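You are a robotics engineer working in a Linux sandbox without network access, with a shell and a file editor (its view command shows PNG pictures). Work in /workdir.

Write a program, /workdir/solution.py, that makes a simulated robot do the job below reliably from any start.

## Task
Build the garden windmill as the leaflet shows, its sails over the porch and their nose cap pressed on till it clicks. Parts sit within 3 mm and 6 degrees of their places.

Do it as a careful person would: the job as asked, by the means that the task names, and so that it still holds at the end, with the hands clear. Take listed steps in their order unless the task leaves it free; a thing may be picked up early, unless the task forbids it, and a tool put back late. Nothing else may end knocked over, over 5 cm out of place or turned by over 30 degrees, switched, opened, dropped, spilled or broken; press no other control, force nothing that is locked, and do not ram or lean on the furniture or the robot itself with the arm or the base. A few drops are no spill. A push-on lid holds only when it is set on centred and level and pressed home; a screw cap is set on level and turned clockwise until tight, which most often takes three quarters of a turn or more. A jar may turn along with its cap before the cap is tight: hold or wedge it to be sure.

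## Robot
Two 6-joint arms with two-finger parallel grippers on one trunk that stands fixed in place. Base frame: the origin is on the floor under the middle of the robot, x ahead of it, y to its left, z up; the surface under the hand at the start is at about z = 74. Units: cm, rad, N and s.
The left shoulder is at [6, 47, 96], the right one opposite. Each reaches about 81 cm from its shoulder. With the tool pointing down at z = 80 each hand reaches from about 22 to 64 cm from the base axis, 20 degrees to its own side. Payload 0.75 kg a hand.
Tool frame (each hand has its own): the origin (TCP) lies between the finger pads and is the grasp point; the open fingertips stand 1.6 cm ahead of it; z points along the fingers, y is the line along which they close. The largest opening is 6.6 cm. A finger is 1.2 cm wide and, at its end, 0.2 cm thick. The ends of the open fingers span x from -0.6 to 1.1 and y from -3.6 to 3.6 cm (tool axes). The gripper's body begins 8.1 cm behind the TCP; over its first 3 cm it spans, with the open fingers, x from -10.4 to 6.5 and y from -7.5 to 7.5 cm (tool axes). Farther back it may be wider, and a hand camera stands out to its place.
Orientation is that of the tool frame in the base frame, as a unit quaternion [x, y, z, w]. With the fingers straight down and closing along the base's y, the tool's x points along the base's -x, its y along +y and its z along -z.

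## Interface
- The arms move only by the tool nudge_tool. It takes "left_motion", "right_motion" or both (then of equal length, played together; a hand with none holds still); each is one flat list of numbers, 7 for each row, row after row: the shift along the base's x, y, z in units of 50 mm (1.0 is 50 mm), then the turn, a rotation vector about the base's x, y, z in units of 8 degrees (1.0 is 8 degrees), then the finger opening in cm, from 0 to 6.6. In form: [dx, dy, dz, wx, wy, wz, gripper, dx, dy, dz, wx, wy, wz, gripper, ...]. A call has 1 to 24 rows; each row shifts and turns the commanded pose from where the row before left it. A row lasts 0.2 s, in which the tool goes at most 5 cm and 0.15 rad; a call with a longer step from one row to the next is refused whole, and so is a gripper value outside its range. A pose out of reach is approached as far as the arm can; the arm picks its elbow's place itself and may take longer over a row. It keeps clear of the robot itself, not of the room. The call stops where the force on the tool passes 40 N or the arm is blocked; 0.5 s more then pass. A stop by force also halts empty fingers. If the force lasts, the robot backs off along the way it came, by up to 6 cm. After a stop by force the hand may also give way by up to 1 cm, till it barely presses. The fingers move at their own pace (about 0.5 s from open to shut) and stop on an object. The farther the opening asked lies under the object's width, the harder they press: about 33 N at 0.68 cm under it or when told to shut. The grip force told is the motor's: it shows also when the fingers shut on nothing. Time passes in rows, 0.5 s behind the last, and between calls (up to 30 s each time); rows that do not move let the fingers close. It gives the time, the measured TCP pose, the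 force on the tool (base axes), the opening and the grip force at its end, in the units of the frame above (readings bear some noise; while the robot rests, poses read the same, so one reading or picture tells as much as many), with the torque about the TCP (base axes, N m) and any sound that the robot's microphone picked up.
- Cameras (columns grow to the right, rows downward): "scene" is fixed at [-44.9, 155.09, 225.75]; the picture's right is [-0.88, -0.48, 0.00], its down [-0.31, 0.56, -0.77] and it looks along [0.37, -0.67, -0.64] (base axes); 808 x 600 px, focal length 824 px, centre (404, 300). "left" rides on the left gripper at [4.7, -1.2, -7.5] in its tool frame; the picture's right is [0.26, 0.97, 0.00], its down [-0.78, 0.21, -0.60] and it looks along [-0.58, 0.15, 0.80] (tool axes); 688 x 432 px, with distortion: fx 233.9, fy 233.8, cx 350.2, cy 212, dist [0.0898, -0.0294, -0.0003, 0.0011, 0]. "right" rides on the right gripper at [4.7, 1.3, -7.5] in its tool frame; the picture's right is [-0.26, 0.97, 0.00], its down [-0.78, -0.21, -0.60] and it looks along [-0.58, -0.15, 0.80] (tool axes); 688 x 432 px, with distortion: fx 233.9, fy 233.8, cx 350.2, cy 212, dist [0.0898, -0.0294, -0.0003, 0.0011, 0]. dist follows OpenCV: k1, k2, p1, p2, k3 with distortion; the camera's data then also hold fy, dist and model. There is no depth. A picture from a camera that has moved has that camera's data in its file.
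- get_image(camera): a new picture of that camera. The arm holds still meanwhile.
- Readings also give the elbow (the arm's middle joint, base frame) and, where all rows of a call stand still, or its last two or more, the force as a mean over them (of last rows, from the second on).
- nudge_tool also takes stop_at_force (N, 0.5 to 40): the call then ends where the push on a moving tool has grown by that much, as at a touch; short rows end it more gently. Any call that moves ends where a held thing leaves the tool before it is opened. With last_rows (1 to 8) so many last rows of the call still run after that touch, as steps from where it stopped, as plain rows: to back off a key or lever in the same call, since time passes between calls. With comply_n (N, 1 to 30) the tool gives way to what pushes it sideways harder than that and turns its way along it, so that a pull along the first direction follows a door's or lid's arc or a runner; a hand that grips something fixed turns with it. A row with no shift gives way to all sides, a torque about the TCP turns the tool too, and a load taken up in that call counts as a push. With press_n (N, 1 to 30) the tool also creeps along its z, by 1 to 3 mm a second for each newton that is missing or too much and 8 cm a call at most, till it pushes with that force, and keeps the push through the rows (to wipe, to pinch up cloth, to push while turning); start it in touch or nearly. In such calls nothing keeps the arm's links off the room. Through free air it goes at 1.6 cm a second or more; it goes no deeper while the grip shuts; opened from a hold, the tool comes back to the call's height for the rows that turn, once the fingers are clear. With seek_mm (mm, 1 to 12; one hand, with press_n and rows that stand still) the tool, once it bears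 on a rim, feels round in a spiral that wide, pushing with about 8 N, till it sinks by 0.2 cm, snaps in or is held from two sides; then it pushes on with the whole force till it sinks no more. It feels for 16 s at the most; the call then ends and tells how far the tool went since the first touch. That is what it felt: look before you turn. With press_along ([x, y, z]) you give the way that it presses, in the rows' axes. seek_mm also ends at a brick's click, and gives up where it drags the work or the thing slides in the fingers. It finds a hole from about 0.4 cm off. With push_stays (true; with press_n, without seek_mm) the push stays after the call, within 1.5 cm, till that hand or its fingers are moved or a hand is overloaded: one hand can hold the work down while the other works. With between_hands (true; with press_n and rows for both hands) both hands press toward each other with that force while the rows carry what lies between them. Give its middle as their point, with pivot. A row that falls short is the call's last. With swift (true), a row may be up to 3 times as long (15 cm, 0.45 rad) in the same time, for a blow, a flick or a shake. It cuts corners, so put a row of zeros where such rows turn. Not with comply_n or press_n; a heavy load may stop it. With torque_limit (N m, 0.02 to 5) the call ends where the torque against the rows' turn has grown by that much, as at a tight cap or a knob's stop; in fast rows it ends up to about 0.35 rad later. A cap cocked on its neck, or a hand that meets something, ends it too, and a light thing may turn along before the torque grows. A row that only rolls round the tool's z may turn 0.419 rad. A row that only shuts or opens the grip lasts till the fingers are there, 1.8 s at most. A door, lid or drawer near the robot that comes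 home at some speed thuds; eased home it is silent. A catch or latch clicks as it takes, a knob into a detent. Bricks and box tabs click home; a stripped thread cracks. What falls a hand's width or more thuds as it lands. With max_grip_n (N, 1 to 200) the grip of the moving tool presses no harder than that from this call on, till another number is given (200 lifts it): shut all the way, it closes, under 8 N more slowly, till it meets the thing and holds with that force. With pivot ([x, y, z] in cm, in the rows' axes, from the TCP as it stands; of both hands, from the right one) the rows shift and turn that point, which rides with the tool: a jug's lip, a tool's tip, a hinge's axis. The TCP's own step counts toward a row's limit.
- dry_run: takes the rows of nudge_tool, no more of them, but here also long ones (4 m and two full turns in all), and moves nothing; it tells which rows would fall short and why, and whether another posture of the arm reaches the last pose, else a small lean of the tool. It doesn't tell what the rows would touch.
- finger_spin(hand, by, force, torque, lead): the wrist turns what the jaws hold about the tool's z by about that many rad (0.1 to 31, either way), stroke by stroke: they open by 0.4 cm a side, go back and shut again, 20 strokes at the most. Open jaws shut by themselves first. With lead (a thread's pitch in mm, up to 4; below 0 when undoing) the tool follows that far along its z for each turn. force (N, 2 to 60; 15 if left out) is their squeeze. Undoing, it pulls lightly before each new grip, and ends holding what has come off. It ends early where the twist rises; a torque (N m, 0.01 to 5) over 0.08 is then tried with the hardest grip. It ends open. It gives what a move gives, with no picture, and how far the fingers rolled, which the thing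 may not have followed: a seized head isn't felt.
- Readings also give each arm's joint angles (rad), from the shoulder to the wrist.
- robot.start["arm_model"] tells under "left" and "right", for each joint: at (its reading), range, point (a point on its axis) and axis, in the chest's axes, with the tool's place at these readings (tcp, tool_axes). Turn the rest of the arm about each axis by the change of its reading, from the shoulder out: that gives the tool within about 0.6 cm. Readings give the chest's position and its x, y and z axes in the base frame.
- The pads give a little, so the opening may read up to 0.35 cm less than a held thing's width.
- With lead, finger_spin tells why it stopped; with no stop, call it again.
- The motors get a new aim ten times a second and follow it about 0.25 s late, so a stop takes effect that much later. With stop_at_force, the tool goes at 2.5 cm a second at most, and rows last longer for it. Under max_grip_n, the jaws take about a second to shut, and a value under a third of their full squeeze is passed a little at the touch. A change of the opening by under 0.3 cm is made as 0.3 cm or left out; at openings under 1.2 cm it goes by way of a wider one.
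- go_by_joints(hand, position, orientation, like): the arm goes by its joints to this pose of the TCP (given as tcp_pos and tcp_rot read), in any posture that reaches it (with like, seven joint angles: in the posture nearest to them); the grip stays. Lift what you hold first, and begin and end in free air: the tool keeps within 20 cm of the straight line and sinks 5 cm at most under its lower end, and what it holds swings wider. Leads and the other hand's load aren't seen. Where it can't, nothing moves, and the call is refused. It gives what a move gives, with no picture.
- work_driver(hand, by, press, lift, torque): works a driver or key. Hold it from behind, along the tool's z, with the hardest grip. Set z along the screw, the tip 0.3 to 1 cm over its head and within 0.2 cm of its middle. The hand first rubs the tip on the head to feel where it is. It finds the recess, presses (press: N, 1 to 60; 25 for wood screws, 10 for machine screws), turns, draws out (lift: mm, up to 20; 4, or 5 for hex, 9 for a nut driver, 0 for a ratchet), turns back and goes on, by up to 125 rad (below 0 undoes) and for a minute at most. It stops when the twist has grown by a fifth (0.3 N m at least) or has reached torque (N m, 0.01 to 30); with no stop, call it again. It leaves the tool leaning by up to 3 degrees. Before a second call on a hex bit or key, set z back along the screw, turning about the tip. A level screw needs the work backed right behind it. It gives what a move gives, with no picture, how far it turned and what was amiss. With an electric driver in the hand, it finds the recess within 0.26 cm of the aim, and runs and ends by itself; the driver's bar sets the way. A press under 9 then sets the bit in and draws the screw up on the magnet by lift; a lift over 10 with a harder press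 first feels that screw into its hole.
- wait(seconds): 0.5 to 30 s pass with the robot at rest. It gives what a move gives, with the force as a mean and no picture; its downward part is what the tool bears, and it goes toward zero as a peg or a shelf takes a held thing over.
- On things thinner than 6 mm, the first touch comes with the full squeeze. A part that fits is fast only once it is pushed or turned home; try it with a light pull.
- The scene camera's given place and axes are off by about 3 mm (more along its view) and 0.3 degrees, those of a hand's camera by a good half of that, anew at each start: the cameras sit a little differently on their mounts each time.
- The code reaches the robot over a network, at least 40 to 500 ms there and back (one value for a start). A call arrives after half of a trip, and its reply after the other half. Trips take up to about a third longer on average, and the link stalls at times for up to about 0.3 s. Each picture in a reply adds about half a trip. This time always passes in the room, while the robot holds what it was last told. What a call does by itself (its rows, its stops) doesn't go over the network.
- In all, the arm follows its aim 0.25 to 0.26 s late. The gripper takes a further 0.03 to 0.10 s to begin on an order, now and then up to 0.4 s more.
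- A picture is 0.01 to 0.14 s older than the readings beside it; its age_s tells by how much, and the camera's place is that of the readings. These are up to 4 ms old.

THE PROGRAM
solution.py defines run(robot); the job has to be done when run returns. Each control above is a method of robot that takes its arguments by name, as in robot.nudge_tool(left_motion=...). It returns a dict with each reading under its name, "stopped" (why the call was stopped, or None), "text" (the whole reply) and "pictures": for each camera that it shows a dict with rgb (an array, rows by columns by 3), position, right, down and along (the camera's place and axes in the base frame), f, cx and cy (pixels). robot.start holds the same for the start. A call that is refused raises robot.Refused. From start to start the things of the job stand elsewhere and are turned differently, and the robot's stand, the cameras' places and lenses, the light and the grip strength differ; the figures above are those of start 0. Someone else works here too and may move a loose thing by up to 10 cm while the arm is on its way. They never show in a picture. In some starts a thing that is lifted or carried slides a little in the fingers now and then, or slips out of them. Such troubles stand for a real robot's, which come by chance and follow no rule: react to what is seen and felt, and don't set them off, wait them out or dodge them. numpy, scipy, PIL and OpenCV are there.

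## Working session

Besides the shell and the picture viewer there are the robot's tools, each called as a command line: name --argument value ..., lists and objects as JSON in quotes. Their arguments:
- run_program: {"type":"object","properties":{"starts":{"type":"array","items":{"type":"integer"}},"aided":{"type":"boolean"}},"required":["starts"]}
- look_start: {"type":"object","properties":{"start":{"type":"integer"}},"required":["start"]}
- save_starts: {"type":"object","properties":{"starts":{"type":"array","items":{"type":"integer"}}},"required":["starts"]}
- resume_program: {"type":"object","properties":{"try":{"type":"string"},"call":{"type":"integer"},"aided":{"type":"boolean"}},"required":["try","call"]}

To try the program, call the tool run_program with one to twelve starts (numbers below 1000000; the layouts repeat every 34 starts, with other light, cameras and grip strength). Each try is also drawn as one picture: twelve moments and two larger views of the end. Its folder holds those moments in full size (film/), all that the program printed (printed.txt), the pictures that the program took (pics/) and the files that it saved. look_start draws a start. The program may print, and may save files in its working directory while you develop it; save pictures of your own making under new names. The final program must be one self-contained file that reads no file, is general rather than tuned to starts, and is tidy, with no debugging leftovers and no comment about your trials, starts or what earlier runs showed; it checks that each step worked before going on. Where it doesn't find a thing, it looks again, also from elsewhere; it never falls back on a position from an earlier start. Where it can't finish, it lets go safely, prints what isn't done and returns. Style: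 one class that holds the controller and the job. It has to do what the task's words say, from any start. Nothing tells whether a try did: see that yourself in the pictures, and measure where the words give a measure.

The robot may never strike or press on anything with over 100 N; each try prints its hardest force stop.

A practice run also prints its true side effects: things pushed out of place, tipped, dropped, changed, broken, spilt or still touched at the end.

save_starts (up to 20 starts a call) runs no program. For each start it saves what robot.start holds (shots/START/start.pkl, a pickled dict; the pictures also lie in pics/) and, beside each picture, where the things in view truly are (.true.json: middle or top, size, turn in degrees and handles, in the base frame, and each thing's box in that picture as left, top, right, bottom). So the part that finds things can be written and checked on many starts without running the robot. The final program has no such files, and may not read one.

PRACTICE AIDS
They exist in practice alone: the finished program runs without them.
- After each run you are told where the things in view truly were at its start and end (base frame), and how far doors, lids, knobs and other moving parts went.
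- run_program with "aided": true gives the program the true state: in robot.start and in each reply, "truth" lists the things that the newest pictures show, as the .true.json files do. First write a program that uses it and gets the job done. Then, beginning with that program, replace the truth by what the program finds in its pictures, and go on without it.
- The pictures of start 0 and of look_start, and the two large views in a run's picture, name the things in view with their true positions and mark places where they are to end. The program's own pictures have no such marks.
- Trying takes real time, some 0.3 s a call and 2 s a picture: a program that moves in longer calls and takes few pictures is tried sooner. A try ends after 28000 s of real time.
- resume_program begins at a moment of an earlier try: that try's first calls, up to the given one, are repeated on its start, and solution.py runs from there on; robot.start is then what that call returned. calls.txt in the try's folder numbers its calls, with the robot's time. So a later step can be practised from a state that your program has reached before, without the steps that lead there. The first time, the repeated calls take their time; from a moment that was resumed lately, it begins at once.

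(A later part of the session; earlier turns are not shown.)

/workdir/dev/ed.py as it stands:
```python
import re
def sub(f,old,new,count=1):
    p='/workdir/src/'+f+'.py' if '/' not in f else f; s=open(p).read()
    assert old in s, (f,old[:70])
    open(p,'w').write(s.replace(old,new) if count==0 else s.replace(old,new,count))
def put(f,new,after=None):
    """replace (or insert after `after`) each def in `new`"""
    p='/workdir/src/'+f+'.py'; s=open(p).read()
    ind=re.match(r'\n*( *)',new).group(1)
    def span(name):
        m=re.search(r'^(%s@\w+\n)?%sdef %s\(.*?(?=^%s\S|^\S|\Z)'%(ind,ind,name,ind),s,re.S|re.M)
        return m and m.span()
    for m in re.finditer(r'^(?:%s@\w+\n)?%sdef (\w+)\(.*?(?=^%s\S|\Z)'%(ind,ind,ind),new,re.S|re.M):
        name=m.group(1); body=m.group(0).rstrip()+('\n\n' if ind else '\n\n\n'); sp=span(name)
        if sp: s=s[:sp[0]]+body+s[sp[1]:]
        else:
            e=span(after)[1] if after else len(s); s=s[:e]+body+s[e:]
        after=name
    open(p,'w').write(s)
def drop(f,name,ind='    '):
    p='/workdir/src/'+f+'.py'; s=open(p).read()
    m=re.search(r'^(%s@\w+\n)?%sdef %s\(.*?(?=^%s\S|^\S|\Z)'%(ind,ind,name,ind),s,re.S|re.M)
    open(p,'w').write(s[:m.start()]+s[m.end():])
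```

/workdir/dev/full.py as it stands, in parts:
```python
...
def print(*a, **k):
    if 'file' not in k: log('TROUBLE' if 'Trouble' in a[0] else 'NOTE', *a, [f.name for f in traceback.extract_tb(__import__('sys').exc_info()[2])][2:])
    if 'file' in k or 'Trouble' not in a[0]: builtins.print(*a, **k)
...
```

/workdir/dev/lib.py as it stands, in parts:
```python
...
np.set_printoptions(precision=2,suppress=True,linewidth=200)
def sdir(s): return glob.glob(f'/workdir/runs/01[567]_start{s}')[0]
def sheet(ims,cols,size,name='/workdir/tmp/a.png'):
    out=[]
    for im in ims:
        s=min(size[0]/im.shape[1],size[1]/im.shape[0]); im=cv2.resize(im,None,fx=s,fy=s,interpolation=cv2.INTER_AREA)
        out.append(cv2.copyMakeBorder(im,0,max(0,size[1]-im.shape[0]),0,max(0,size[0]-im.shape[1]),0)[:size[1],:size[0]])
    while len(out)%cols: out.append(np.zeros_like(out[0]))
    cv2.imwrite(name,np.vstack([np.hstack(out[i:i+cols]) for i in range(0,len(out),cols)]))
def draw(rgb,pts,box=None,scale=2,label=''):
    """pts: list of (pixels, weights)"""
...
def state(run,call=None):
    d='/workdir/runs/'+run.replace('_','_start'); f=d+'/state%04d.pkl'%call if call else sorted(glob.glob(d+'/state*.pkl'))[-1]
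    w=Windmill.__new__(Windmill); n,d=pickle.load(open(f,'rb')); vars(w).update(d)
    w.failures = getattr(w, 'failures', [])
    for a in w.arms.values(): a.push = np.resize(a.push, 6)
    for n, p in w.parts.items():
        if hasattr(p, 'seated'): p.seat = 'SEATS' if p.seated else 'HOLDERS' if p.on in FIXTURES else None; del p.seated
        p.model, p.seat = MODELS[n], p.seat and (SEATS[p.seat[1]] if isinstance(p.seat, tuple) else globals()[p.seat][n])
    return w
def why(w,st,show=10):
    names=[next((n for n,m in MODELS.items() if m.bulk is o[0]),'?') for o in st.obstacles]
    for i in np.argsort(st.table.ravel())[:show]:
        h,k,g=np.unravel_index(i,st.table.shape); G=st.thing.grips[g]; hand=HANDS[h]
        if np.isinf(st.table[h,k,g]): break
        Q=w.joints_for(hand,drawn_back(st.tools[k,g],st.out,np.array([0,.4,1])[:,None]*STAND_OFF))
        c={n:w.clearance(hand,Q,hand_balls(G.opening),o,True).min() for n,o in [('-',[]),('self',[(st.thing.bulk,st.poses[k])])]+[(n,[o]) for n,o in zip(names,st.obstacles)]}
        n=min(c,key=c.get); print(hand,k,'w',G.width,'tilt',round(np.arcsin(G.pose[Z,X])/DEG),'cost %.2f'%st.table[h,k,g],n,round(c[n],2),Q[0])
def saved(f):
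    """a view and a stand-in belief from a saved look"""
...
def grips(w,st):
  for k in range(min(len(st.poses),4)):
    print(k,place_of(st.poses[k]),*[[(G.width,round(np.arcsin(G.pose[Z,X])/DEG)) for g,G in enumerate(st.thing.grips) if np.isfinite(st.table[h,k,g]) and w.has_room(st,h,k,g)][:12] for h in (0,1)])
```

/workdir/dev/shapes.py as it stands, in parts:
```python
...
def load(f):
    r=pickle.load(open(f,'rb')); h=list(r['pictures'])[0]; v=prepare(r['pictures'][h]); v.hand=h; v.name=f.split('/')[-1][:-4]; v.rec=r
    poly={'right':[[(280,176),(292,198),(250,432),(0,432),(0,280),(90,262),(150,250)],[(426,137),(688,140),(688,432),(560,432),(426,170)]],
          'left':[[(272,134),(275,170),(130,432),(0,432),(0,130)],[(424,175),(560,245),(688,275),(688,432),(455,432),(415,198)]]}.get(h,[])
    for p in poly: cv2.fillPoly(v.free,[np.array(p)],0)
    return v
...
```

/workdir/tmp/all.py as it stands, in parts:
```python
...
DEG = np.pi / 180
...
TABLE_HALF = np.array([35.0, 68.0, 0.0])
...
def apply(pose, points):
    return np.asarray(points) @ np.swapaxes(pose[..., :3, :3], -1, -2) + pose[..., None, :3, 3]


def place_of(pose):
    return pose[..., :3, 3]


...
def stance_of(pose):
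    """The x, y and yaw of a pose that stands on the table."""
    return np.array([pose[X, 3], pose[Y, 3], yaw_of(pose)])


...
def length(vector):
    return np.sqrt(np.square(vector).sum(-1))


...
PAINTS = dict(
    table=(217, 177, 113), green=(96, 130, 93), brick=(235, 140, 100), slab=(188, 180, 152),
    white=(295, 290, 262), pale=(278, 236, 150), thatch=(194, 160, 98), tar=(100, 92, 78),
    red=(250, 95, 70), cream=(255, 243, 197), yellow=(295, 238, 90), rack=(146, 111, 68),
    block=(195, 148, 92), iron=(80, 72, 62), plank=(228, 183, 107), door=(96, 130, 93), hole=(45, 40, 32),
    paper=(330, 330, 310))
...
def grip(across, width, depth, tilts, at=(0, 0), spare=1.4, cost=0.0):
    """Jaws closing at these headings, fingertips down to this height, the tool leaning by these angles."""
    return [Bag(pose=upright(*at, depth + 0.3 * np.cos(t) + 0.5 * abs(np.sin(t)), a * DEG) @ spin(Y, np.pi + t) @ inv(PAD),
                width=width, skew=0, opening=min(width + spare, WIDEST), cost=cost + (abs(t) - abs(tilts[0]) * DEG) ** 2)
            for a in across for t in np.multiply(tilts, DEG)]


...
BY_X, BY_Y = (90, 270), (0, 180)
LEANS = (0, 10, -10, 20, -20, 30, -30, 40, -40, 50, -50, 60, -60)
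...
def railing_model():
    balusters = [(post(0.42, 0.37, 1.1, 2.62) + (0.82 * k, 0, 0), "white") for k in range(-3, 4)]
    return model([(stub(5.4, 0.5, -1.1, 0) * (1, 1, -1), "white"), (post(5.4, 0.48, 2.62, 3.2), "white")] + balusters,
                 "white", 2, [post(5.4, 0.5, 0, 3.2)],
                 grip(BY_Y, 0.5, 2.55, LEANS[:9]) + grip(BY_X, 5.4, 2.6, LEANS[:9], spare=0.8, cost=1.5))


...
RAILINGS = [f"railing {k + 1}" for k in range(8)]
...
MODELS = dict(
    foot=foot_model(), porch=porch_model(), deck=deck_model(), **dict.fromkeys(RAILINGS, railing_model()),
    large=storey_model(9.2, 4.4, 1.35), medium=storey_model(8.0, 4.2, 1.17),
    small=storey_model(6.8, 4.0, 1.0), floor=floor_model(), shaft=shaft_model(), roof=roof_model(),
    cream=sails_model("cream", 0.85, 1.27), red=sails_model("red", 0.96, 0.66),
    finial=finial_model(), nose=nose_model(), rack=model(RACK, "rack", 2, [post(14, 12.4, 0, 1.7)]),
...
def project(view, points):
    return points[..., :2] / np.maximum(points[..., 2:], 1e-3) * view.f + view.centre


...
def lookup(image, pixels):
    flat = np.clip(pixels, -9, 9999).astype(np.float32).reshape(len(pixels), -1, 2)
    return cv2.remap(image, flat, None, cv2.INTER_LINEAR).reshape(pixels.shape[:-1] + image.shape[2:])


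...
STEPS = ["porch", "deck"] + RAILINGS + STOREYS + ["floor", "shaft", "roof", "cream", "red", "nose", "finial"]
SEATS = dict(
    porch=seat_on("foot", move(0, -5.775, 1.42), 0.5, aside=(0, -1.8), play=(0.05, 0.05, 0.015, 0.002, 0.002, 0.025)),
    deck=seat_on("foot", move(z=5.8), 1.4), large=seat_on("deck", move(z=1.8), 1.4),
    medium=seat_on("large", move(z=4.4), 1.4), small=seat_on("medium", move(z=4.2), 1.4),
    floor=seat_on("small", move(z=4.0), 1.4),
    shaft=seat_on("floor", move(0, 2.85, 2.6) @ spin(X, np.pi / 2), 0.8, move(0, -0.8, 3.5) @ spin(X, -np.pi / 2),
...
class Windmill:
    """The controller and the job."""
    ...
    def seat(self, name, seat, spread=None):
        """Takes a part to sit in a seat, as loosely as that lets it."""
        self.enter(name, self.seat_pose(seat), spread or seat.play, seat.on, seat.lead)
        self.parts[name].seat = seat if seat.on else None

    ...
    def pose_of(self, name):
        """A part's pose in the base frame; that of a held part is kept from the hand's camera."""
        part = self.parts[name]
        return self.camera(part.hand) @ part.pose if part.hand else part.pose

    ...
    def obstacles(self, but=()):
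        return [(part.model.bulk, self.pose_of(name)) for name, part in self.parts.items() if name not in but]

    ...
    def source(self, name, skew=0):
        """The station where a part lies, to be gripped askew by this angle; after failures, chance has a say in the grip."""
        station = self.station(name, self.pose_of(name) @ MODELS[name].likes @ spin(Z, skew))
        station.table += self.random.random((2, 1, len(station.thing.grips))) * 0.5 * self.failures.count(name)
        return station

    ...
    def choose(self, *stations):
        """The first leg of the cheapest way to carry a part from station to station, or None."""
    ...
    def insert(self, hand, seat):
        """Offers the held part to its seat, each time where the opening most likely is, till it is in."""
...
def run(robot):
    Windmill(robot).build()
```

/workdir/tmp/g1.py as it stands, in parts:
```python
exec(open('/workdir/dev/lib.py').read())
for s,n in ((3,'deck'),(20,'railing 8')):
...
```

```bash
cd /workdir && cat > tmp/s3.py <<'E'
exec(open('/workdir/dev/lib.py').read())
w=state('mock_3',None); w0=Windmill.__new__(Windmill)
import pickle
def st0(run):
    d='/workdir/runs/'+run.replace('_','_start'); f=d+'/state0000.pkl'
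    w=Windmill.__new__(Windmill); n,d=pickle.load(open(f,'rb')); vars(w).update(d)
    for n, p in w.parts.items(): p.model, p.seat = MODELS[n], p.seat and (SEATS[p.seat[1]] if isinstance(p.seat, tuple) else globals()[p.seat][n])
    return w
w0=st0('mock_3')
for n in w0.parts:
    if n not in RAILINGS: print(n, stance_of(w0.pose_of(n)), stance_of(w.pose_of(n)))
for ww in (w0,w):
  for sk in (0,12,-12,22,-22,32,-32):
    s=ww.source('deck',sk*DEG); print('skew',sk); why(ww,s,3); p=ww.choose(s,s); print(p and (p.hand,p.cost))
# which sources have no grip in the initial layouts
for L in range(34):
    w=st0('mock_%d'%L); out=[]
    for n in STEPS:
        for sk in (0,12,-12,22,-22,32,-32):
            s=w.source(n,sk*DEG); s.obstacles=w.obstacles(['foot']+STEPS)
            if w.choose(s,s): break
        else: sk='none'
        if sk: out.append((n,sk))
    if out: print(L,out)
E
python tmp/s3.py
```

```text
foot [ 55.11 -17.13   1.19] [ 47.99 -21.99  -2.  ]
red [ 53.84 -42.61   1.33] [ 53.84 -42.61   1.33]
leaflet [ 71.75 -23.13  -1.69] [ 71.75 -23.13  -1.69]
deck [64.2   8.23  3.1 ] [64.2   8.23  3.1 ]
rack [45.89  3.65  1.45] [45.89  3.65  1.45]
cream [ 44.73 -39.02   1.42] [ 40.76 -50.53  -0.89]
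floor [ 34.2  -20.03  -0.22] [ 60.6  -50.42   0.77]
large [71.95 28.2  -0.59] [71.95 28.2  -0.59]
medium [56.67 29.63 -0.95] [56.67 29.63 -0.95]
small [42.15 25.22 -2.43] [42.15 25.22 -2.43]
roof [ 32.14 -33.38  -0.83] [ 32.14 -33.38  -0.83]
block [ 33.23 -55.22  -2.1 ] [ 33.23 -55.22  -2.1 ]
shaft [ 33.25 -55.25  -2.1 ] [ 33.25 -55.25  -2.1 ]
porch [41.33 -9.3  -0.43] [ 42.75 -19.57  -2.  ]
finial [ 49.13 -51.49   2.35] [ 49.13 -51.49   2.35]
nose [32.94 -6.37 -1.98] [32.94 -6.37 -1.98]
skew 0
left 3 w 3.0 tilt 50 cost 1.27 rack -1.06 [-0.74  1.13  0.91  1.01  0.62  1.73]
left 2 w 3.0 tilt 50 cost 1.27 rack -1.06 [-0.74  1.13  0.91  1.01  0.62  1.73]
left 1 w 3.0 tilt 50 cost 1.27 rack -1.06 [-0.74  1.13  0.91  1.01  0.62  1.73]
('left', np.float64(4.2146004580987375))
skew 12
None
skew -12
left 2 w 3.0 tilt 40 cost 0.98 self 0.25 [-0.67  1.1   0.88  0.51  0.57  2.37]
left 0 w 3.0 tilt 40 cost 0.98 self 0.25 [-0.67  1.1   0.88  0.51  0.57  2.37]
left 1 w 3.0 tilt 40 cost 0.98 self 0.25 [-0.67  1.1   0.88  0.51  0.57  2.37]
('left', np.float64(2.2201783035910614))
skew 22
left 3 w 3.0 tilt 50 cost 1.70 medium -0.68 [-0.42  1.18  0.8  -0.97  0.74 -1.72]
left 1 w 3.0 tilt 50 cost 1.70 medium -0.68 [-0.42  1.18  0.8  -0.97  0.74 -1.72]
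left 2 w 3.0 tilt 50 cost 1.70 medium -0.68 [-0.42  1.18  0.8  -0.97  0.74 -1.72]
('left', np.float64(3.5580914552645773))
skew -22
left 0 w 3.0 tilt 40 cost 0.80 self 0.25 [-0.63  1.06  0.95  0.3   0.46  2.71]
left 3 w 3.0 tilt 40 cost 0.80 self 0.25 [-0.63  1.06  0.95  0.3   0.46  2.71]
left 1 w 3.0 tilt 40 cost 0.80 self 0.25 [-0.63  1.06  0.95  0.3   0.46  2.71]
('left', np.float64(1.6041454043871157))
skew 32
left 2 w 3.0 tilt 50 cost 1.06 medium -0.15 [-0.45  1.09  0.98 -1.04  0.52 -1.76]
left 3 w 3.0 tilt 50 cost 1.06 medium -0.15 [-0.45  1.09  0.98 -1.04  0.52 -1.76]
left 1 w 3.0 tilt 50 cost 1.06 medium -0.15 [-0.45  1.09  0.98 -1.04  0.52 -1.76]
('left', np.float64(2.1731160003809213))
skew -32
left 0 w 3.0 tilt -40 cost 0.84 self 0.24 [-0.59  1.07  0.92 -0.02  0.46  0.03]
left 1 w 3.0 tilt -40 cost 0.84 self 0.24 [-0.59  1.07  0.92 -0.02  0.46  0.03]
left 2 w 3.0 tilt -40 cost 0.84 self 0.24 [-0.59  1.07  0.92 -0.02  0.46  0.03]
('left', np.float64(1.6803520702278694))
skew 0
left 1 w 3.0 tilt 50 cost 1.84 rack -1.06 [-0.74  1.13  0.91  1.01  0.62  1.73]
left 0 w 3.0 tilt 50 cost 1.91 rack -1.06 [-0.74  1.13  0.91  1.01  0.62  1.73]
left 3 w 3.0 tilt -60 cost 2.04 rack -0.29 [-0.76  1.13  0.99  1.43  0.62 -1.81]
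('left', np.float64(9.471963532901285))
skew 12
None
skew -12
left 2 w 3.0 tilt -50 cost 1.10 self 0.23 [-0.68  1.06  1.03  0.99  0.4  -1.25]
left 1 w 3.0 tilt 50 cost 1.59 rack -1.06 [-0.69  1.06  1.06  1.05  0.38  1.83]
left 1 w 3.0 tilt -60 cost 1.63 rack -0.29 [-0.7   1.06  1.15  1.74  0.39 -1.99]
('left', np.float64(4.259764460385045))
skew 22
left 1 w 3.0 tilt 60 cost 1.81 - -1.93 [-0.39  1.19  0.9  -1.35  0.72 -1.36]
left 1 w 3.0 tilt -60 cost 2.40 self 0.23 [-0.39  1.18  0.89 -1.33  0.72  1.75]
left 0 w 3.0 tilt 50 cost 2.54 medium -0.68 [-0.42  1.18  0.8  -0.97  0.74 -1.72]
('left', np.float64(4.8061222756426))
skew -22
left 2 w 3.0 tilt -40 cost 1.84 self 0.24 [-0.63  1.08  0.9   0.28  0.49 -0.4 ]
left 0 w 3.0 tilt 30 cost 2.59 self 0.25 [-0.62  1.18  0.63  0.13  0.82  2.88]
left 2 w 3.0 tilt 30 cost 2.87 self 0.25 [-0.62  1.18  0.63  0.13  0.82  2.88]
('left', np.float64(3.6878243396144668))
skew 32
left 1 w 3.0 tilt -50 cost 1.32 self 0.23 [-0.46  1.1   0.95 -0.99  0.54  1.33]
left 1 w 3.0 tilt -60 cost 1.43 self 0.23 [-0.44  1.1   1.07 -1.54  0.52  1.87]
left 2 w 3.0 tilt -60 cost 1.59 self 0.23 [-0.44  1.1   1.07 -1.54  0.52  1.87]
('left', np.float64(2.635601772428343))
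skew -32
left 1 w 3.0 tilt -40 cost 0.85 self 0.24 [-0.59  1.07  0.92 -0.02  0.46  0.03]
left 2 w 3.0 tilt -40 cost 0.86 self 0.24 [-0.59  1.07  0.92 -0.02  0.46  0.03]
left 0 w 3.0 tilt -40 cost 1.30 self 0.24 [-0.59  1.07  0.92 -0.02  0.46  0.03]
('left', np.float64(1.6998119306792279))
9 [('floor', 12)]
20 [('railing 8', 'none')]
27 [('red', 12)]
```

```bash
cd /workdir && cat >> dev/lib.py <<'E'
def st0(run):
    d='/workdir/runs/'+run.replace('_','_start'); f=sorted(glob.glob(d+'/state*.pkl'))[0]
    w=Windmill.__new__(Windmill); n,d=pickle.load(open(f,'rb')); vars(w).update(d)
    for n, p in w.parts.items(): p.model, p.seat = MODELS[n], p.seat and (SEATS[p.seat[1]] if isinstance(p.seat, tuple) else globals()[p.seat][n])
    return w
def topmap(w,scale=5,label=''):
    im=np.full((int(80*scale),int(150*scale),3),255,np.uint8)
    px=lambda p:np.c_[(75-p[:,1])*scale,(92-p[:,0])*scale].astype(np.int32)
    cv2.polylines(im,[px(apply(w.table,np.array([(1,1,0),(1,-1,0),(-1,-1,0),(-1,1,0)])*TABLE_HALF))],True,(0,0,0))
    cv2.line(im,(0,int((92-17.8)*scale)),(im.shape[1],int((92-17.8)*scale)),(255,0,0))
    for n in sorted(w.parts,key=lambda n:w.pose_of(n)[2,3]):
        for c,_ in MODELS[n].bulk.shapes:
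            h=cv2.convexHull(px(apply(w.pose_of(n),c))); cv2.fillConvexPoly(im,h,[min(255,v)*.9 for v in PAINTS[MODELS[n].key][::-1]]); cv2.polylines(im,[h],True,(0,0,0))
    cv2.putText(im,label,(4,18),0,.6,(0,0,255),2)
    return im
E
cat > tmp/s4.py <<'E'
exec(open('/workdir/dev/lib.py').read())
sheet([topmap(st0('mock_%d'%L),5,str(L)) for L in (3,20,24,10,1,29)],2,(750,400))
E
python tmp/s4.py
```

```text
(no output)
```

View /workdir/tmp/a.png

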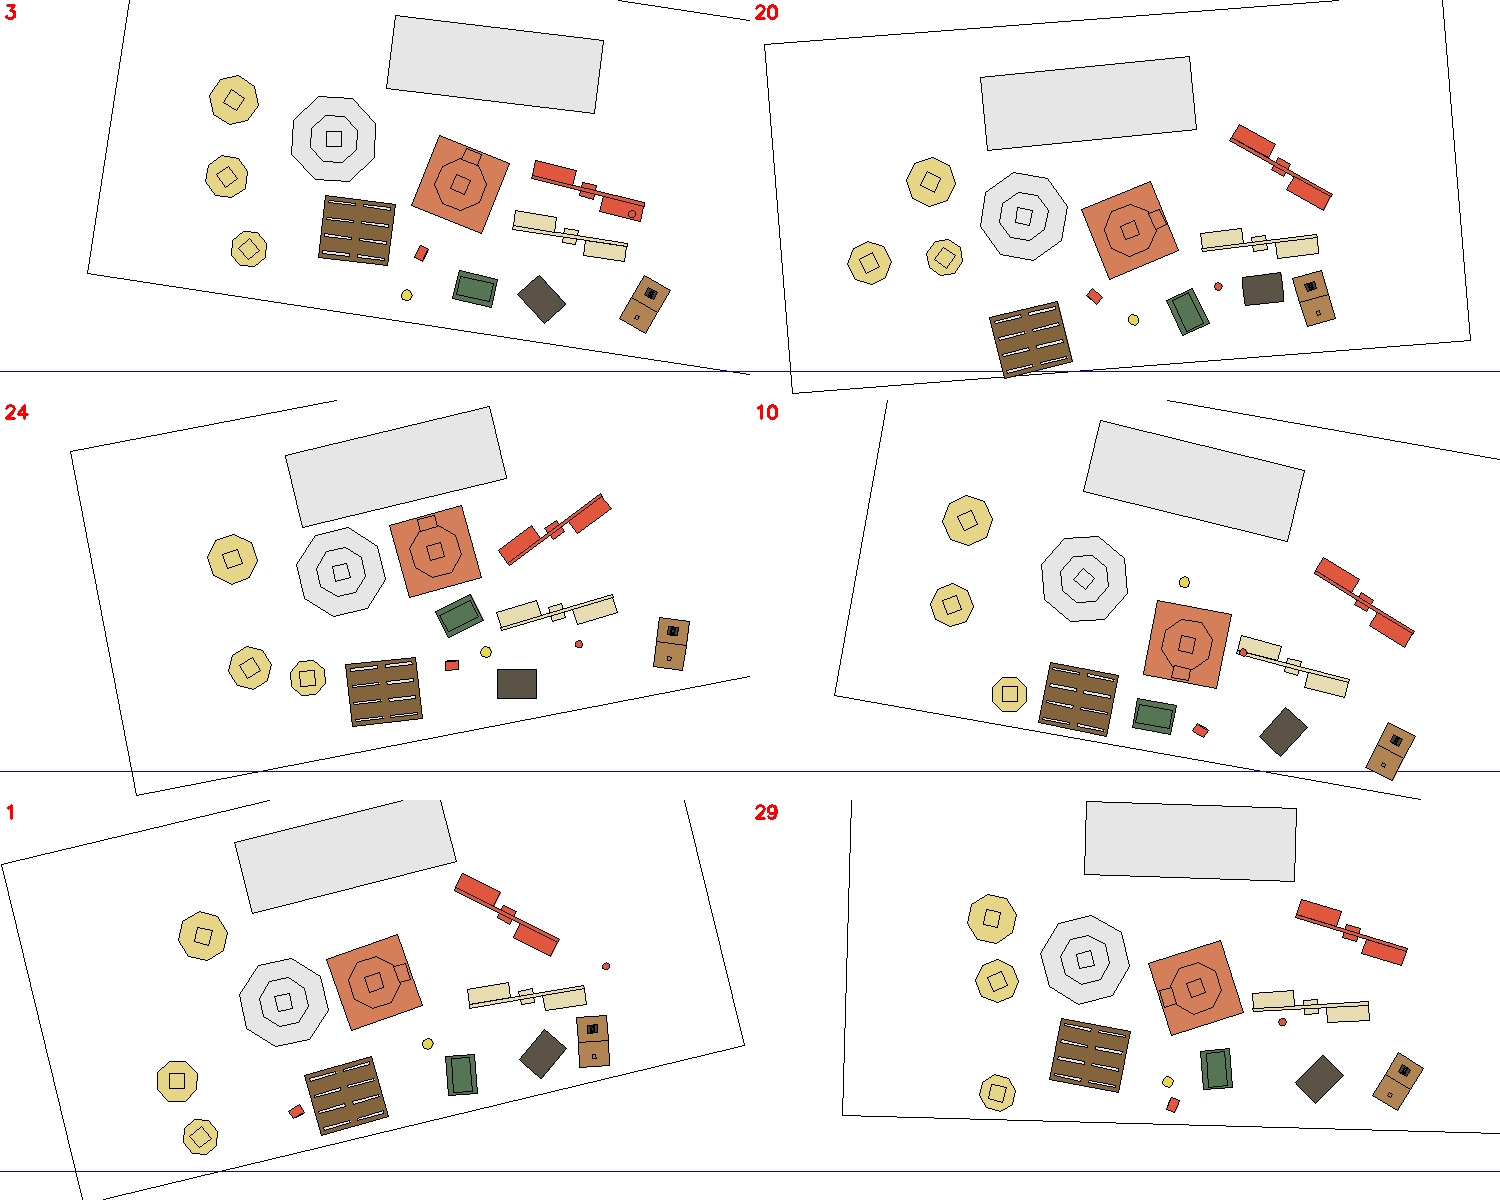

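```bash
cd /workdir && cat > tmp/s5.py <<'E'
exec(open('/workdir/dev/lib.py').read())
w=st0('mock_20')
for n in RAILINGS:
    s=w.source(n); s.obstacles=w.obstacles(['foot']+STEPS); print(n,stance_of(w.pose_of(n))); 
    if n=='railing 8': why(w,s,24)
    grips(w,s)
ims=[cv2.imread('/workdir/shots/20/pics/000_%s.png'%c) for c in ('scene','left')]
sheet(ims,2,(808,600))
E
python tmp/s5.py; ls shots/20/pics
```

```text
railing 1 [29.76 16.55  1.8 ]
0 [29.76 16.55 75.  ] [(0.5, 0), (0.5, 10), (0.5, -10), (0.5, 20), (0.5, -20), (0.5, 30), (0.5, -30), (0.5, 40), (0.5, -40), (0.5, 0), (0.5, 10), (0.5, -10)] [(0.5, -40), (0.5, 30), (0.5, 40)]
1 [29.76 16.55 75.  ] [(0.5, 0), (0.5, 10), (0.5, -10), (0.5, 20), (0.5, -20), (0.5, 30), (0.5, -30), (0.5, 40), (0.5, -40), (0.5, 0), (0.5, 10), (0.5, -10)] [(0.5, 30), (0.5, 40), (0.5, -40)]
railing 2 [28.13 23.37  1.8 ]
0 [28.13 23.37 75.  ] [(0.5, 0), (0.5, 10), (0.5, -10), (0.5, 20), (0.5, -20), (0.5, 30), (0.5, -30), (0.5, 40), (0.5, -40), (0.5, 0), (0.5, 10), (0.5, -10)] []
1 [28.13 23.37 75.  ] [(0.5, 0), (0.5, 10), (0.5, -10), (0.5, 20), (0.5, -20), (0.5, 30), (0.5, -30), (0.5, 40), (0.5, -40), (0.5, 0), (0.5, 10), (0.5, -10)] []
railing 3 [26.53 15.79  1.81]
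0 [26.53 15.79 75.  ] [(0.5, 0), (0.5, 10), (0.5, -10), (0.5, -20), (0.5, 0), (0.5, 10), (0.5, -10), (0.5, 20), (0.5, 30), (0.5, 40), (5.4, 0), (5.4, 10)] [(0.5, -30), (0.5, -40), (0.5, 20), (0.5, 30), (0.5, 40)]
1 [26.53 15.79 75.  ] [(0.5, 0), (0.5, 10), (0.5, -10), (0.5, 20), (0.5, 30), (0.5, 40), (0.5, 0), (0.5, 10), (0.5, -10), (0.5, -20), (5.4, 0), (5.4, 10)] [(0.5, 20), (0.5, 30), (0.5, 40), (0.5, -30), (0.5, -40)]
railing 4 [24.9  22.61  1.81]
0 [24.9  22.61 75.  ] [(0.5, 0), (0.5, 10), (0.5, -10), (0.5, -20), (0.5, -30), (0.5, 0), (0.5, 10), (0.5, -10), (0.5, 20), (0.5, 30), (0.5, 40), (5.4, 0)] []
1 [24.9  22.61 75.  ] [(0.5, 0), (0.5, 10), (0.5, -10), (0.5, 20), (0.5, 30), (0.5, 40), (0.5, 0), (0.5, 10), (0.5, -10), (0.5, -20), (0.5, -30), (5.4, 0)] []
railing 5 [23.15 14.98  1.81]
0 [23.15 14.98 75.  ] [(0.5, 0), (0.5, 10), (0.5, -10), (0.5, 0), (0.5, 10), (0.5, -10), (0.5, 20), (0.5, 30), (5.4, 0), (5.4, -10), (5.4, -20), (5.4, -30)] [(0.5, -20), (0.5, -30), (0.5, -40), (0.5, 20), (0.5, 30)]
1 [23.15 14.98 75.  ] [(0.5, 0), (0.5, 10), (0.5, -10), (0.5, 20), (0.5, 30), (0.5, 0), (0.5, 10), (0.5, -10), (5.4, 0), (5.4, 10), (5.4, -10), (5.4, 20)] [(0.5, 20), (0.5, 30), (0.5, -20), (0.5, -30), (0.5, -40)]
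railing 6 [21.54 21.8   1.81]
0 [21.54 21.8  75.  ] [(5.4, -10), (5.4, -20), (5.4, -30), (5.4, -40), (5.4, 10), (5.4, 20), (5.4, 30), (5.4, 40)] [(0.5, -40)]
1 [21.54 21.8  75.  ] [(5.4, 10), (5.4, 20), (5.4, 30), (5.4, 40), (5.4, -10), (5.4, -20), (5.4, -30), (5.4, -40)] [(0.5, -40)]
railing 7 [19.87 14.19  1.81]
0 [19.87 14.19 75.01] [(5.4, -30), (5.4, -40), (5.4, 30), (5.4, 40)] []
1 [19.87 14.19 75.01] [(5.4, 30), (5.4, 40), (5.4, -30), (5.4, -40)] []
railing 8 [18.24 21.    1.81]
left 0 w 0.5 tilt 10 cost 0.06 - -2.59 [-1.16  0.31  2.19  0.04  0.81  0.15]
left 1 w 0.5 tilt 10 cost 0.06 - -2.59 [-1.16  0.31  2.19  0.04  0.81  0.15]
left 1 w 0.5 tilt 20 cost 0.08 - -2.43 [-1.17  0.41  2.05  0.06  1.03  0.12]
left 0 w 0.5 tilt 20 cost 0.08 - -2.43 [-1.17  0.41  2.05  0.06  1.03  0.12]
left 0 w 0.5 tilt 30 cost 0.15 - -2.41 [-1.19  0.52  1.92  0.08  1.23  0.1 ]
left 1 w 0.5 tilt 30 cost 0.15 - -2.41 [-1.19  0.52  1.92  0.08  1.23  0.1 ]
left 1 w 0.5 tilt 0 cost 0.19 - -2.74 [-1.13  0.22  2.33 -0.    0.59  0.2 ]
left 0 w 0.5 tilt 0 cost 0.19 - -2.74 [-1.13  0.22  2.33 -0.    0.59  0.2 ]
left 0 w 0.5 tilt 40 cost 0.31 - -2.44 [-1.2   0.64  1.78  0.09  1.42  0.09]
left 1 w 0.5 tilt 40 cost 0.31 - -2.44 [-1.2   0.64  1.78  0.09  1.42  0.09]
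right 1 w 0.5 tilt 40 cost 0.78 - -2.44 [1.29 1.05 0.92 0.57 0.62 2.25]
right 0 w 0.5 tilt 40 cost 0.78 - -2.44 [1.29 1.05 0.92 0.57 0.62 2.25]
right 1 w 0.5 tilt -40 cost 0.86 - -2.71 [ 1.3   1.06  0.87  0.55  0.65 -0.85]
right 0 w 0.5 tilt -40 cost 0.86 - -2.71 [ 1.3   1.06  0.87  0.55  0.65 -0.85]
left 1 w 5.4 tilt 20 cost 0.87 - -1.04 [-0.89  0.3   2.25 -0.45  0.79 -0.77]
left 0 w 5.4 tilt 20 cost 0.87 - -1.04 [-0.89  0.3   2.25 -0.45  0.79 -0.77]
left 0 w 5.4 tilt -20 cost 0.87 - -1.6 [-0.91  0.29  2.26 -0.45  0.79  2.35]
left 1 w 5.4 tilt -20 cost 0.87 - -1.6 [-0.91  0.29  2.26 -0.45  0.79  2.35]
left 0 w 5.4 tilt 10 cost 0.88 - -1.69 [-1.    0.24  2.3  -0.27  0.67 -1.01]
left 1 w 5.4 tilt 10 cost 0.88 - -1.69 [-1.    0.24  2.3  -0.27  0.67 -1.01]
left 1 w 5.4 tilt -10 cost 0.88 - -2.19 [-1.02  0.23  2.31 -0.27  0.67  2.1 ]
left 0 w 5.4 tilt -10 cost 0.88 - -2.19 [-1.02  0.23  2.31 -0.27  0.67  2.1 ]
left 1 w 0.5 tilt -10 cost 0.88 - -2.89 [-1.1   0.15  2.46 -0.11  0.36  0.34]
left 0 w 0.5 tilt -10 cost 0.88 - -2.89 [-1.1   0.15  2.46 -0.11  0.36  0.34]
0 [18.24 21.   75.01] [] []
1 [18.24 21.   75.01] [] []
000_left.json
000_left.png
000_left.true.json
000_right.json
000_right.png
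000_right.true.json
000_scene.json
000_scene.png
000_scene.true.json
```

View /workdir/tmp/a.png

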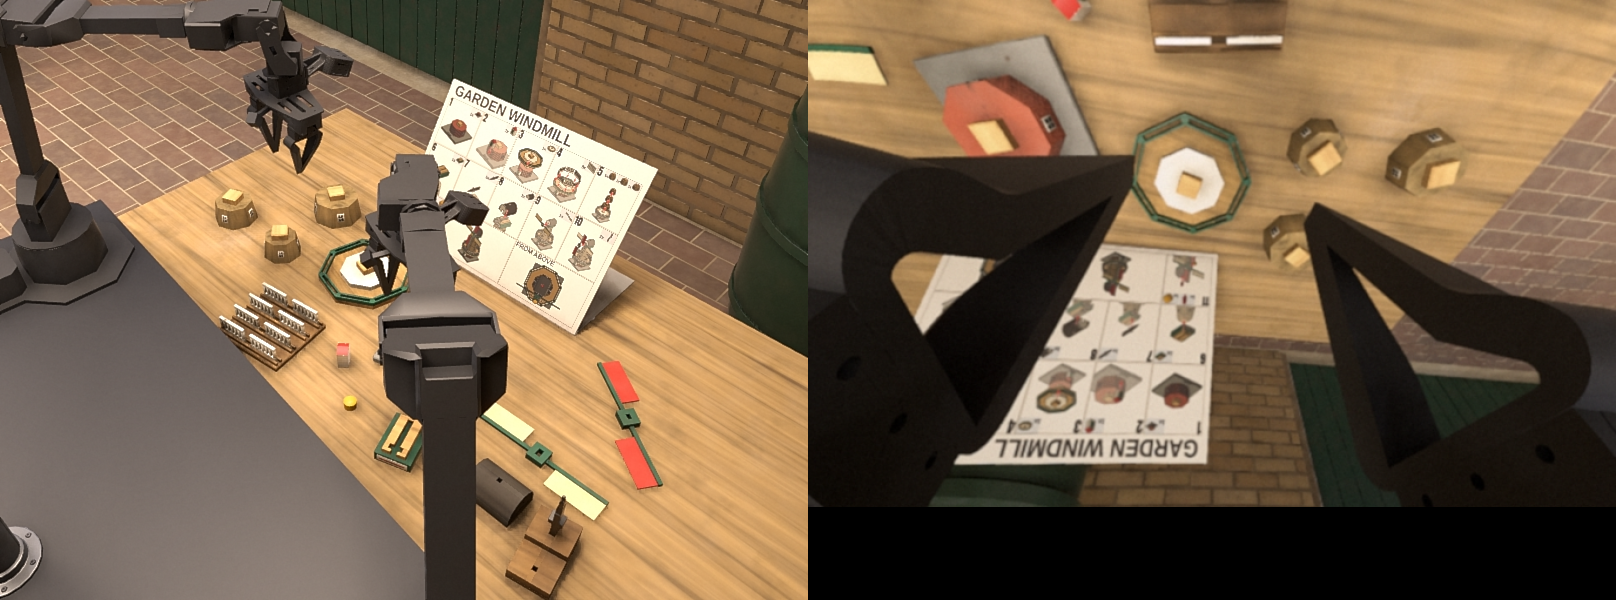

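```bash
cd /workdir && python - <<'E'
import sys; sys.path.insert(0,'dev')
from ed import *
sub('b_models',"grip(BY_X, 5.4, 2.6, LEANS[:9], spare=0.8, cost=1.5)","grip(BY_X, 5.4, 2.5, LEANS, spare=0.8, cost=1.5)")
E
cat > tmp/s5.py <<'E'
exec(open('/workdir/dev/lib.py').read())
w=st0('mock_20')
for n in RAILINGS[5:]:
  for ob in (w.obstacles(['foot']+STEPS),w.obstacles([n])):
    s=w.source(n); s.obstacles=ob; print(n,stance_of(w.pose_of(n))); 
    s.table[:,1]=np.inf
    s.table[:,:,[g.width<1 for g in s.thing.grips]]=np.inf
    if n=='railing 8': why(w,s,34)
    grips(w,s)
E
python tmp/s5.py
```

```text
railing 6 [21.54 21.8   1.81]
0 [21.54 21.8  75.  ] [(5.4, -10), (5.4, -20), (5.4, -30), (5.4, -40), (5.4, -50), (5.4, -60), (5.4, 10), (5.4, 20), (5.4, 30), (5.4, 40), (5.4, 50)] []
1 [21.54 21.8  75.  ] [] []
railing 6 [21.54 21.8   1.81]
0 [21.54 21.8  75.  ] [(5.4, -10), (5.4, -20), (5.4, -30), (5.4, -40), (5.4, -50), (5.4, -60), (5.4, 10), (5.4, 20), (5.4, 30), (5.4, 40), (5.4, 50)] []
1 [21.54 21.8  75.  ] [] []
railing 7 [19.87 14.19  1.81]
0 [19.87 14.19 75.01] [(5.4, -30), (5.4, -40), (5.4, -50), (5.4, -60), (5.4, 30), (5.4, 40), (5.4, 50)] []
1 [19.87 14.19 75.01] [] []
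railing 7 [19.87 14.19  1.81]
0 [19.87 14.19 75.01] [(5.4, -30), (5.4, -40), (5.4, -50), (5.4, 30), (5.4, 40), (5.4, 50)] []
1 [19.87 14.19 75.01] [] []
railing 8 [18.24 21.    1.81]
left 0 w 5.4 tilt 20 cost 0.87 - -1.04 [-0.89  0.31  2.25 -0.45  0.79 -0.77]
left 0 w 5.4 tilt -20 cost 0.87 - -1.6 [-0.91  0.29  2.27 -0.46  0.79  2.35]
left 0 w 5.4 tilt 10 cost 0.88 - -1.69 [-1.    0.25  2.3  -0.27  0.67 -1.01]
left 0 w 5.4 tilt -10 cost 0.88 - -2.19 [-1.02  0.24  2.31 -0.27  0.66  2.11]
left 0 w 5.4 tilt 30 cost 0.92 - -0.91 [-0.8   0.39  2.19 -0.56  0.93 -0.61]
left 0 w 5.4 tilt 20 cost 0.94 - -3.79 [-1.4   0.24  2.37  0.6   0.64  1.  ]
left 0 w 5.4 tilt -20 cost 0.94 - -3.37 [-1.37  0.23  2.37  0.61  0.64 -2.12]
left 0 w 5.4 tilt 0 cost 0.95 - -2.44 [-1.12  0.22  2.34 -0.    0.59 -1.35]
left 0 w 5.4 tilt 0 cost 0.95 - -2.85 [-1.14  0.21  2.35 -0.    0.58  1.76]
left 0 w 5.4 tilt -10 cost 0.97 - -2.83 [-1.24  0.21  2.36  0.32  0.58 -1.75]
left 0 w 5.4 tilt 10 cost 0.97 - -3.36 [-1.27  0.21  2.36  0.32  0.58  1.36]
left 0 w 5.4 tilt -30 cost 0.97 - -0.9 [-0.82  0.37  2.21 -0.57  0.93  2.52]
left 0 w 5.4 tilt 30 cost 0.99 - -4.32 [-1.51  0.31  2.35  0.8   0.76  0.72]
left 0 w 5.4 tilt -30 cost 1.00 - -3.84 [-1.49  0.29  2.36  0.8   0.76 -2.39]
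left 0 w 5.4 tilt 40 cost 1.02 - -0.9 [-0.72  0.48  2.13 -0.64  1.08 -0.49]
left 0 w 5.4 tilt -40 cost 1.13 - -4.26 [-1.6   0.37  2.33  0.92  0.89 -2.59]
left 0 w 5.4 tilt 40 cost 1.14 - -5.76 [-1.62  0.39  2.33  0.91  0.89  0.53]
left 0 w 5.4 tilt 50 cost 1.15 - -0.88 [-0.66  0.59  2.06 -0.69  1.23 -0.41]
left 0 w 5.4 tilt -40 cost 1.18 - -0.89 [-0.74  0.46  2.14 -0.65  1.08  2.64]
left 0 w 5.4 tilt 60 cost 1.34 - -0.83 [-0.62  0.7   1.98 -0.73  1.38 -0.35]
left 0 w 5.4 tilt 50 cost 1.40 - -8.23 [-1.7   0.5   2.29  0.98  1.04  0.39]
left 0 w 5.4 tilt -50 cost 1.46 - -0.87 [-0.68  0.56  2.07 -0.7   1.23  2.72]
left 0 w 5.4 tilt -50 cost 1.49 - -5.6 [-1.68  0.47  2.3   0.99  1.04 -2.73]
left 0 w 5.4 tilt 60 cost 1.72 - -9.95 [-1.76  0.61  2.23  1.02  1.19  0.29]
left 0 w 5.4 tilt -60 cost 1.79 - -0.83 [-0.63  0.67  2.   -0.74  1.38  2.78]
left 0 w 5.4 tilt -60 cost 2.01 - -7.46 [-1.75  0.59  2.24  1.02  1.19 -2.84]
0 [18.24 21.   75.01] [] []
1 [18.24 21.   75.01] [] []
railing 8 [18.24 21.    1.81]
left 0 w 5.4 tilt 20 cost 0.87 - -1.04 [-0.89  0.31  2.25 -0.45  0.79 -0.77]
left 0 w 5.4 tilt -20 cost 0.87 - -1.6 [-0.91  0.29  2.27 -0.46  0.79  2.35]
left 0 w 5.4 tilt 10 cost 0.88 - -1.69 [-1.    0.25  2.3  -0.27  0.67 -1.01]
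left 0 w 5.4 tilt -10 cost 0.88 - -2.19 [-1.02  0.24  2.31 -0.27  0.66  2.11]
left 0 w 5.4 tilt 30 cost 0.92 - -0.91 [-0.8   0.39  2.19 -0.56  0.93 -0.61]
left 0 w 5.4 tilt 20 cost 0.94 - -3.79 [-1.4   0.24  2.37  0.6   0.64  1.  ]
left 0 w 5.4 tilt -20 cost 0.94 - -3.37 [-1.37  0.23  2.37  0.61  0.64 -2.12]
left 0 w 5.4 tilt 0 cost 0.95 - -2.44 [-1.12  0.22  2.34 -0.    0.59 -1.35]
left 0 w 5.4 tilt 0 cost 0.95 - -2.85 [-1.14  0.21  2.35 -0.    0.58  1.76]
left 0 w 5.4 tilt -10 cost 0.97 - -2.83 [-1.24  0.21  2.36  0.32  0.58 -1.75]
left 0 w 5.4 tilt 10 cost 0.97 - -3.36 [-1.27  0.21  2.36  0.32  0.58  1.36]
left 0 w 5.4 tilt -30 cost 0.97 - -0.9 [-0.82  0.37  2.21 -0.57  0.93  2.52]
left 0 w 5.4 tilt 30 cost 0.99 - -4.32 [-1.51  0.31  2.35  0.8   0.76  0.72]
left 0 w 5.4 tilt -30 cost 1.00 - -3.84 [-1.49  0.29  2.36  0.8   0.76 -2.39]
left 0 w 5.4 tilt 40 cost 1.02 - -0.9 [-0.72  0.48  2.13 -0.64  1.08 -0.49]
left 0 w 5.4 tilt -40 cost 1.13 - -4.26 [-1.6   0.37  2.33  0.92  0.89 -2.59]
left 0 w 5.4 tilt 40 cost 1.14 - -5.76 [-1.62  0.39  2.33  0.91  0.89  0.53]
left 0 w 5.4 tilt 50 cost 1.15 - -0.88 [-0.66  0.59  2.06 -0.69  1.23 -0.41]
left 0 w 5.4 tilt -40 cost 1.18 - -0.89 [-0.74  0.46  2.14 -0.65  1.08  2.64]
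left 0 w 5.4 tilt 60 cost 1.34 - -0.83 [-0.62  0.7   1.98 -0.73  1.38 -0.35]
left 0 w 5.4 tilt 50 cost 1.40 - -8.23 [-1.7   0.5   2.29  0.98  1.04  0.39]
left 0 w 5.4 tilt -50 cost 1.46 - -0.87 [-0.68  0.56  2.07 -0.7   1.23  2.72]
left 0 w 5.4 tilt -50 cost 1.49 - -5.6 [-1.68  0.47  2.3   0.99  1.04 -2.73]
left 0 w 5.4 tilt 60 cost 1.72 - -9.95 [-1.76  0.61  2.23  1.02  1.19  0.29]
left 0 w 5.4 tilt -60 cost 1.79 - -0.83 [-0.63  0.67  2.   -0.74  1.38  2.78]
left 0 w 5.4 tilt -60 cost 2.01 - -7.46 [-1.75  0.59  2.24  1.02  1.19 -2.84]
0 [18.24 21.   75.01] [] []
1 [18.24 21.   75.01] [] []
```

```bash
cd /workdir && cat > tmp/s6.py <<'E'
exec(open('/workdir/dev/lib.py').read())
c=[]
for f in glob.glob('/workdir/runs/036_start4[345]/v*.pkl'):
    d=pickle.load(open(f,'rb')); P=d['pose']; e=place_of(P)
    if e[2]<86 and P[0,2]<-0.6: c.append((e[2]+0.15*e[0]+5*P[0,2],f,e))
c.sort(key=lambda t:t[0]); ims=[]; last=[]
for _,f,e in c:
    if any(length(e-l)<3 for l in last): continue
    last.append(e); w,v=saved(f); print(f,e)
    pts=[(project(v,apply(inv(v.pose),np.array([(17.8,y,z) for y in np.arange(-62,62,.7)]))),None) for z in (74,84.3)]
    ims.append(draw(np.clip(255*(v.rgb/255.)**.5,0,255).astype(np.uint8),pts,None,1))
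    if len(ims)==4: break
sheet(ims,2,(688,432))
E
python tmp/s6.py
```

```text
/workdir/runs/036_start43/v0255.pkl [50.54 25.53 84.7 ]
```

View /workdir/tmp/a.png

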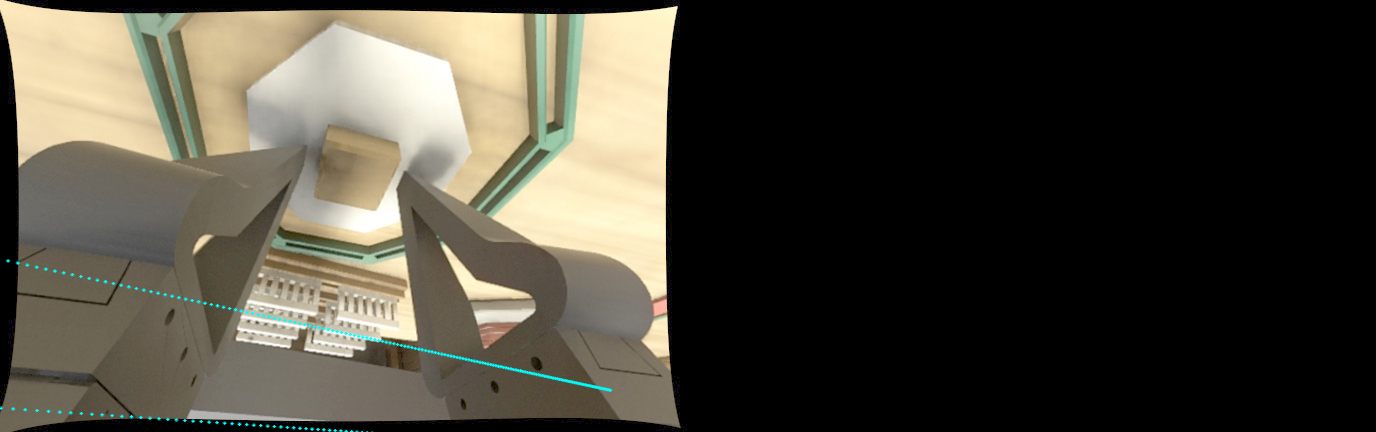

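```bash
cd /workdir && cat > tmp/s6.py <<'E'
exec(open('/workdir/dev/lib.py').read())
c=[]
L=np.array([(17.8,y,z) for y in np.arange(-50,50,2) for z in (76,84)])
for f in glob.glob('/workdir/runs/036_start*/v*.pkl'):
    d=pickle.load(open(f,'rb')); P=d['pose']; e=place_of(P)
    if e[2]<96 and e[0]>24:
        q=apply(inv(P),L); px=project(Bag(f=d['f'],centre=d['centre']),q)
        ok=(q[:,2]>2)&(px>0).all(1)&(px<(688,330)).all(1)
        if ok.sum()>6:
            ok&=lookup(cv2.imdecode(d['free'],0),px)>0
            c.append((-(ok/length(q)**2).sum()*(e[0]-17.8)/np.hypot(e[0]-17.8,e[2]-80),f,e))
c.sort(key=lambda t:t[0]); ims=[]; last=[]
for _,f,e in c:
    if any(length(e-l)<3 for l in last): continue
    last.append(e); w,v=saved(f); print(f,e)
    pts=[(project(v,apply(inv(v.pose),np.array([(17.5,y,z) for y in np.arange(-62,62,1.5)]))),None if z%4==0 else np.zeros(999)) for z in (76,78,80,84)]
    ims.append(draw(np.clip(255*(v.rgb/255.)**.5,0,255).astype(np.uint8),[(p.clip(-9,999),x) for p,x in pts],None,1))
    if len(ims)==4: break
sheet(ims,2,(688,432))
E
python tmp/s6.py
```

```text
/workdir/runs/036_start39/v0766.pkl [ 27.51 -31.17  80.7 ]
/workdir/runs/036_start37/v0031.pkl [ 31.96 -22.58  85.11]
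/workdir/runs/036_start36/v0586.pkl [28.17 47.83 84.17]
/workdir/runs/036_start36/v0583.pkl [28.69 48.4  87.75]
```

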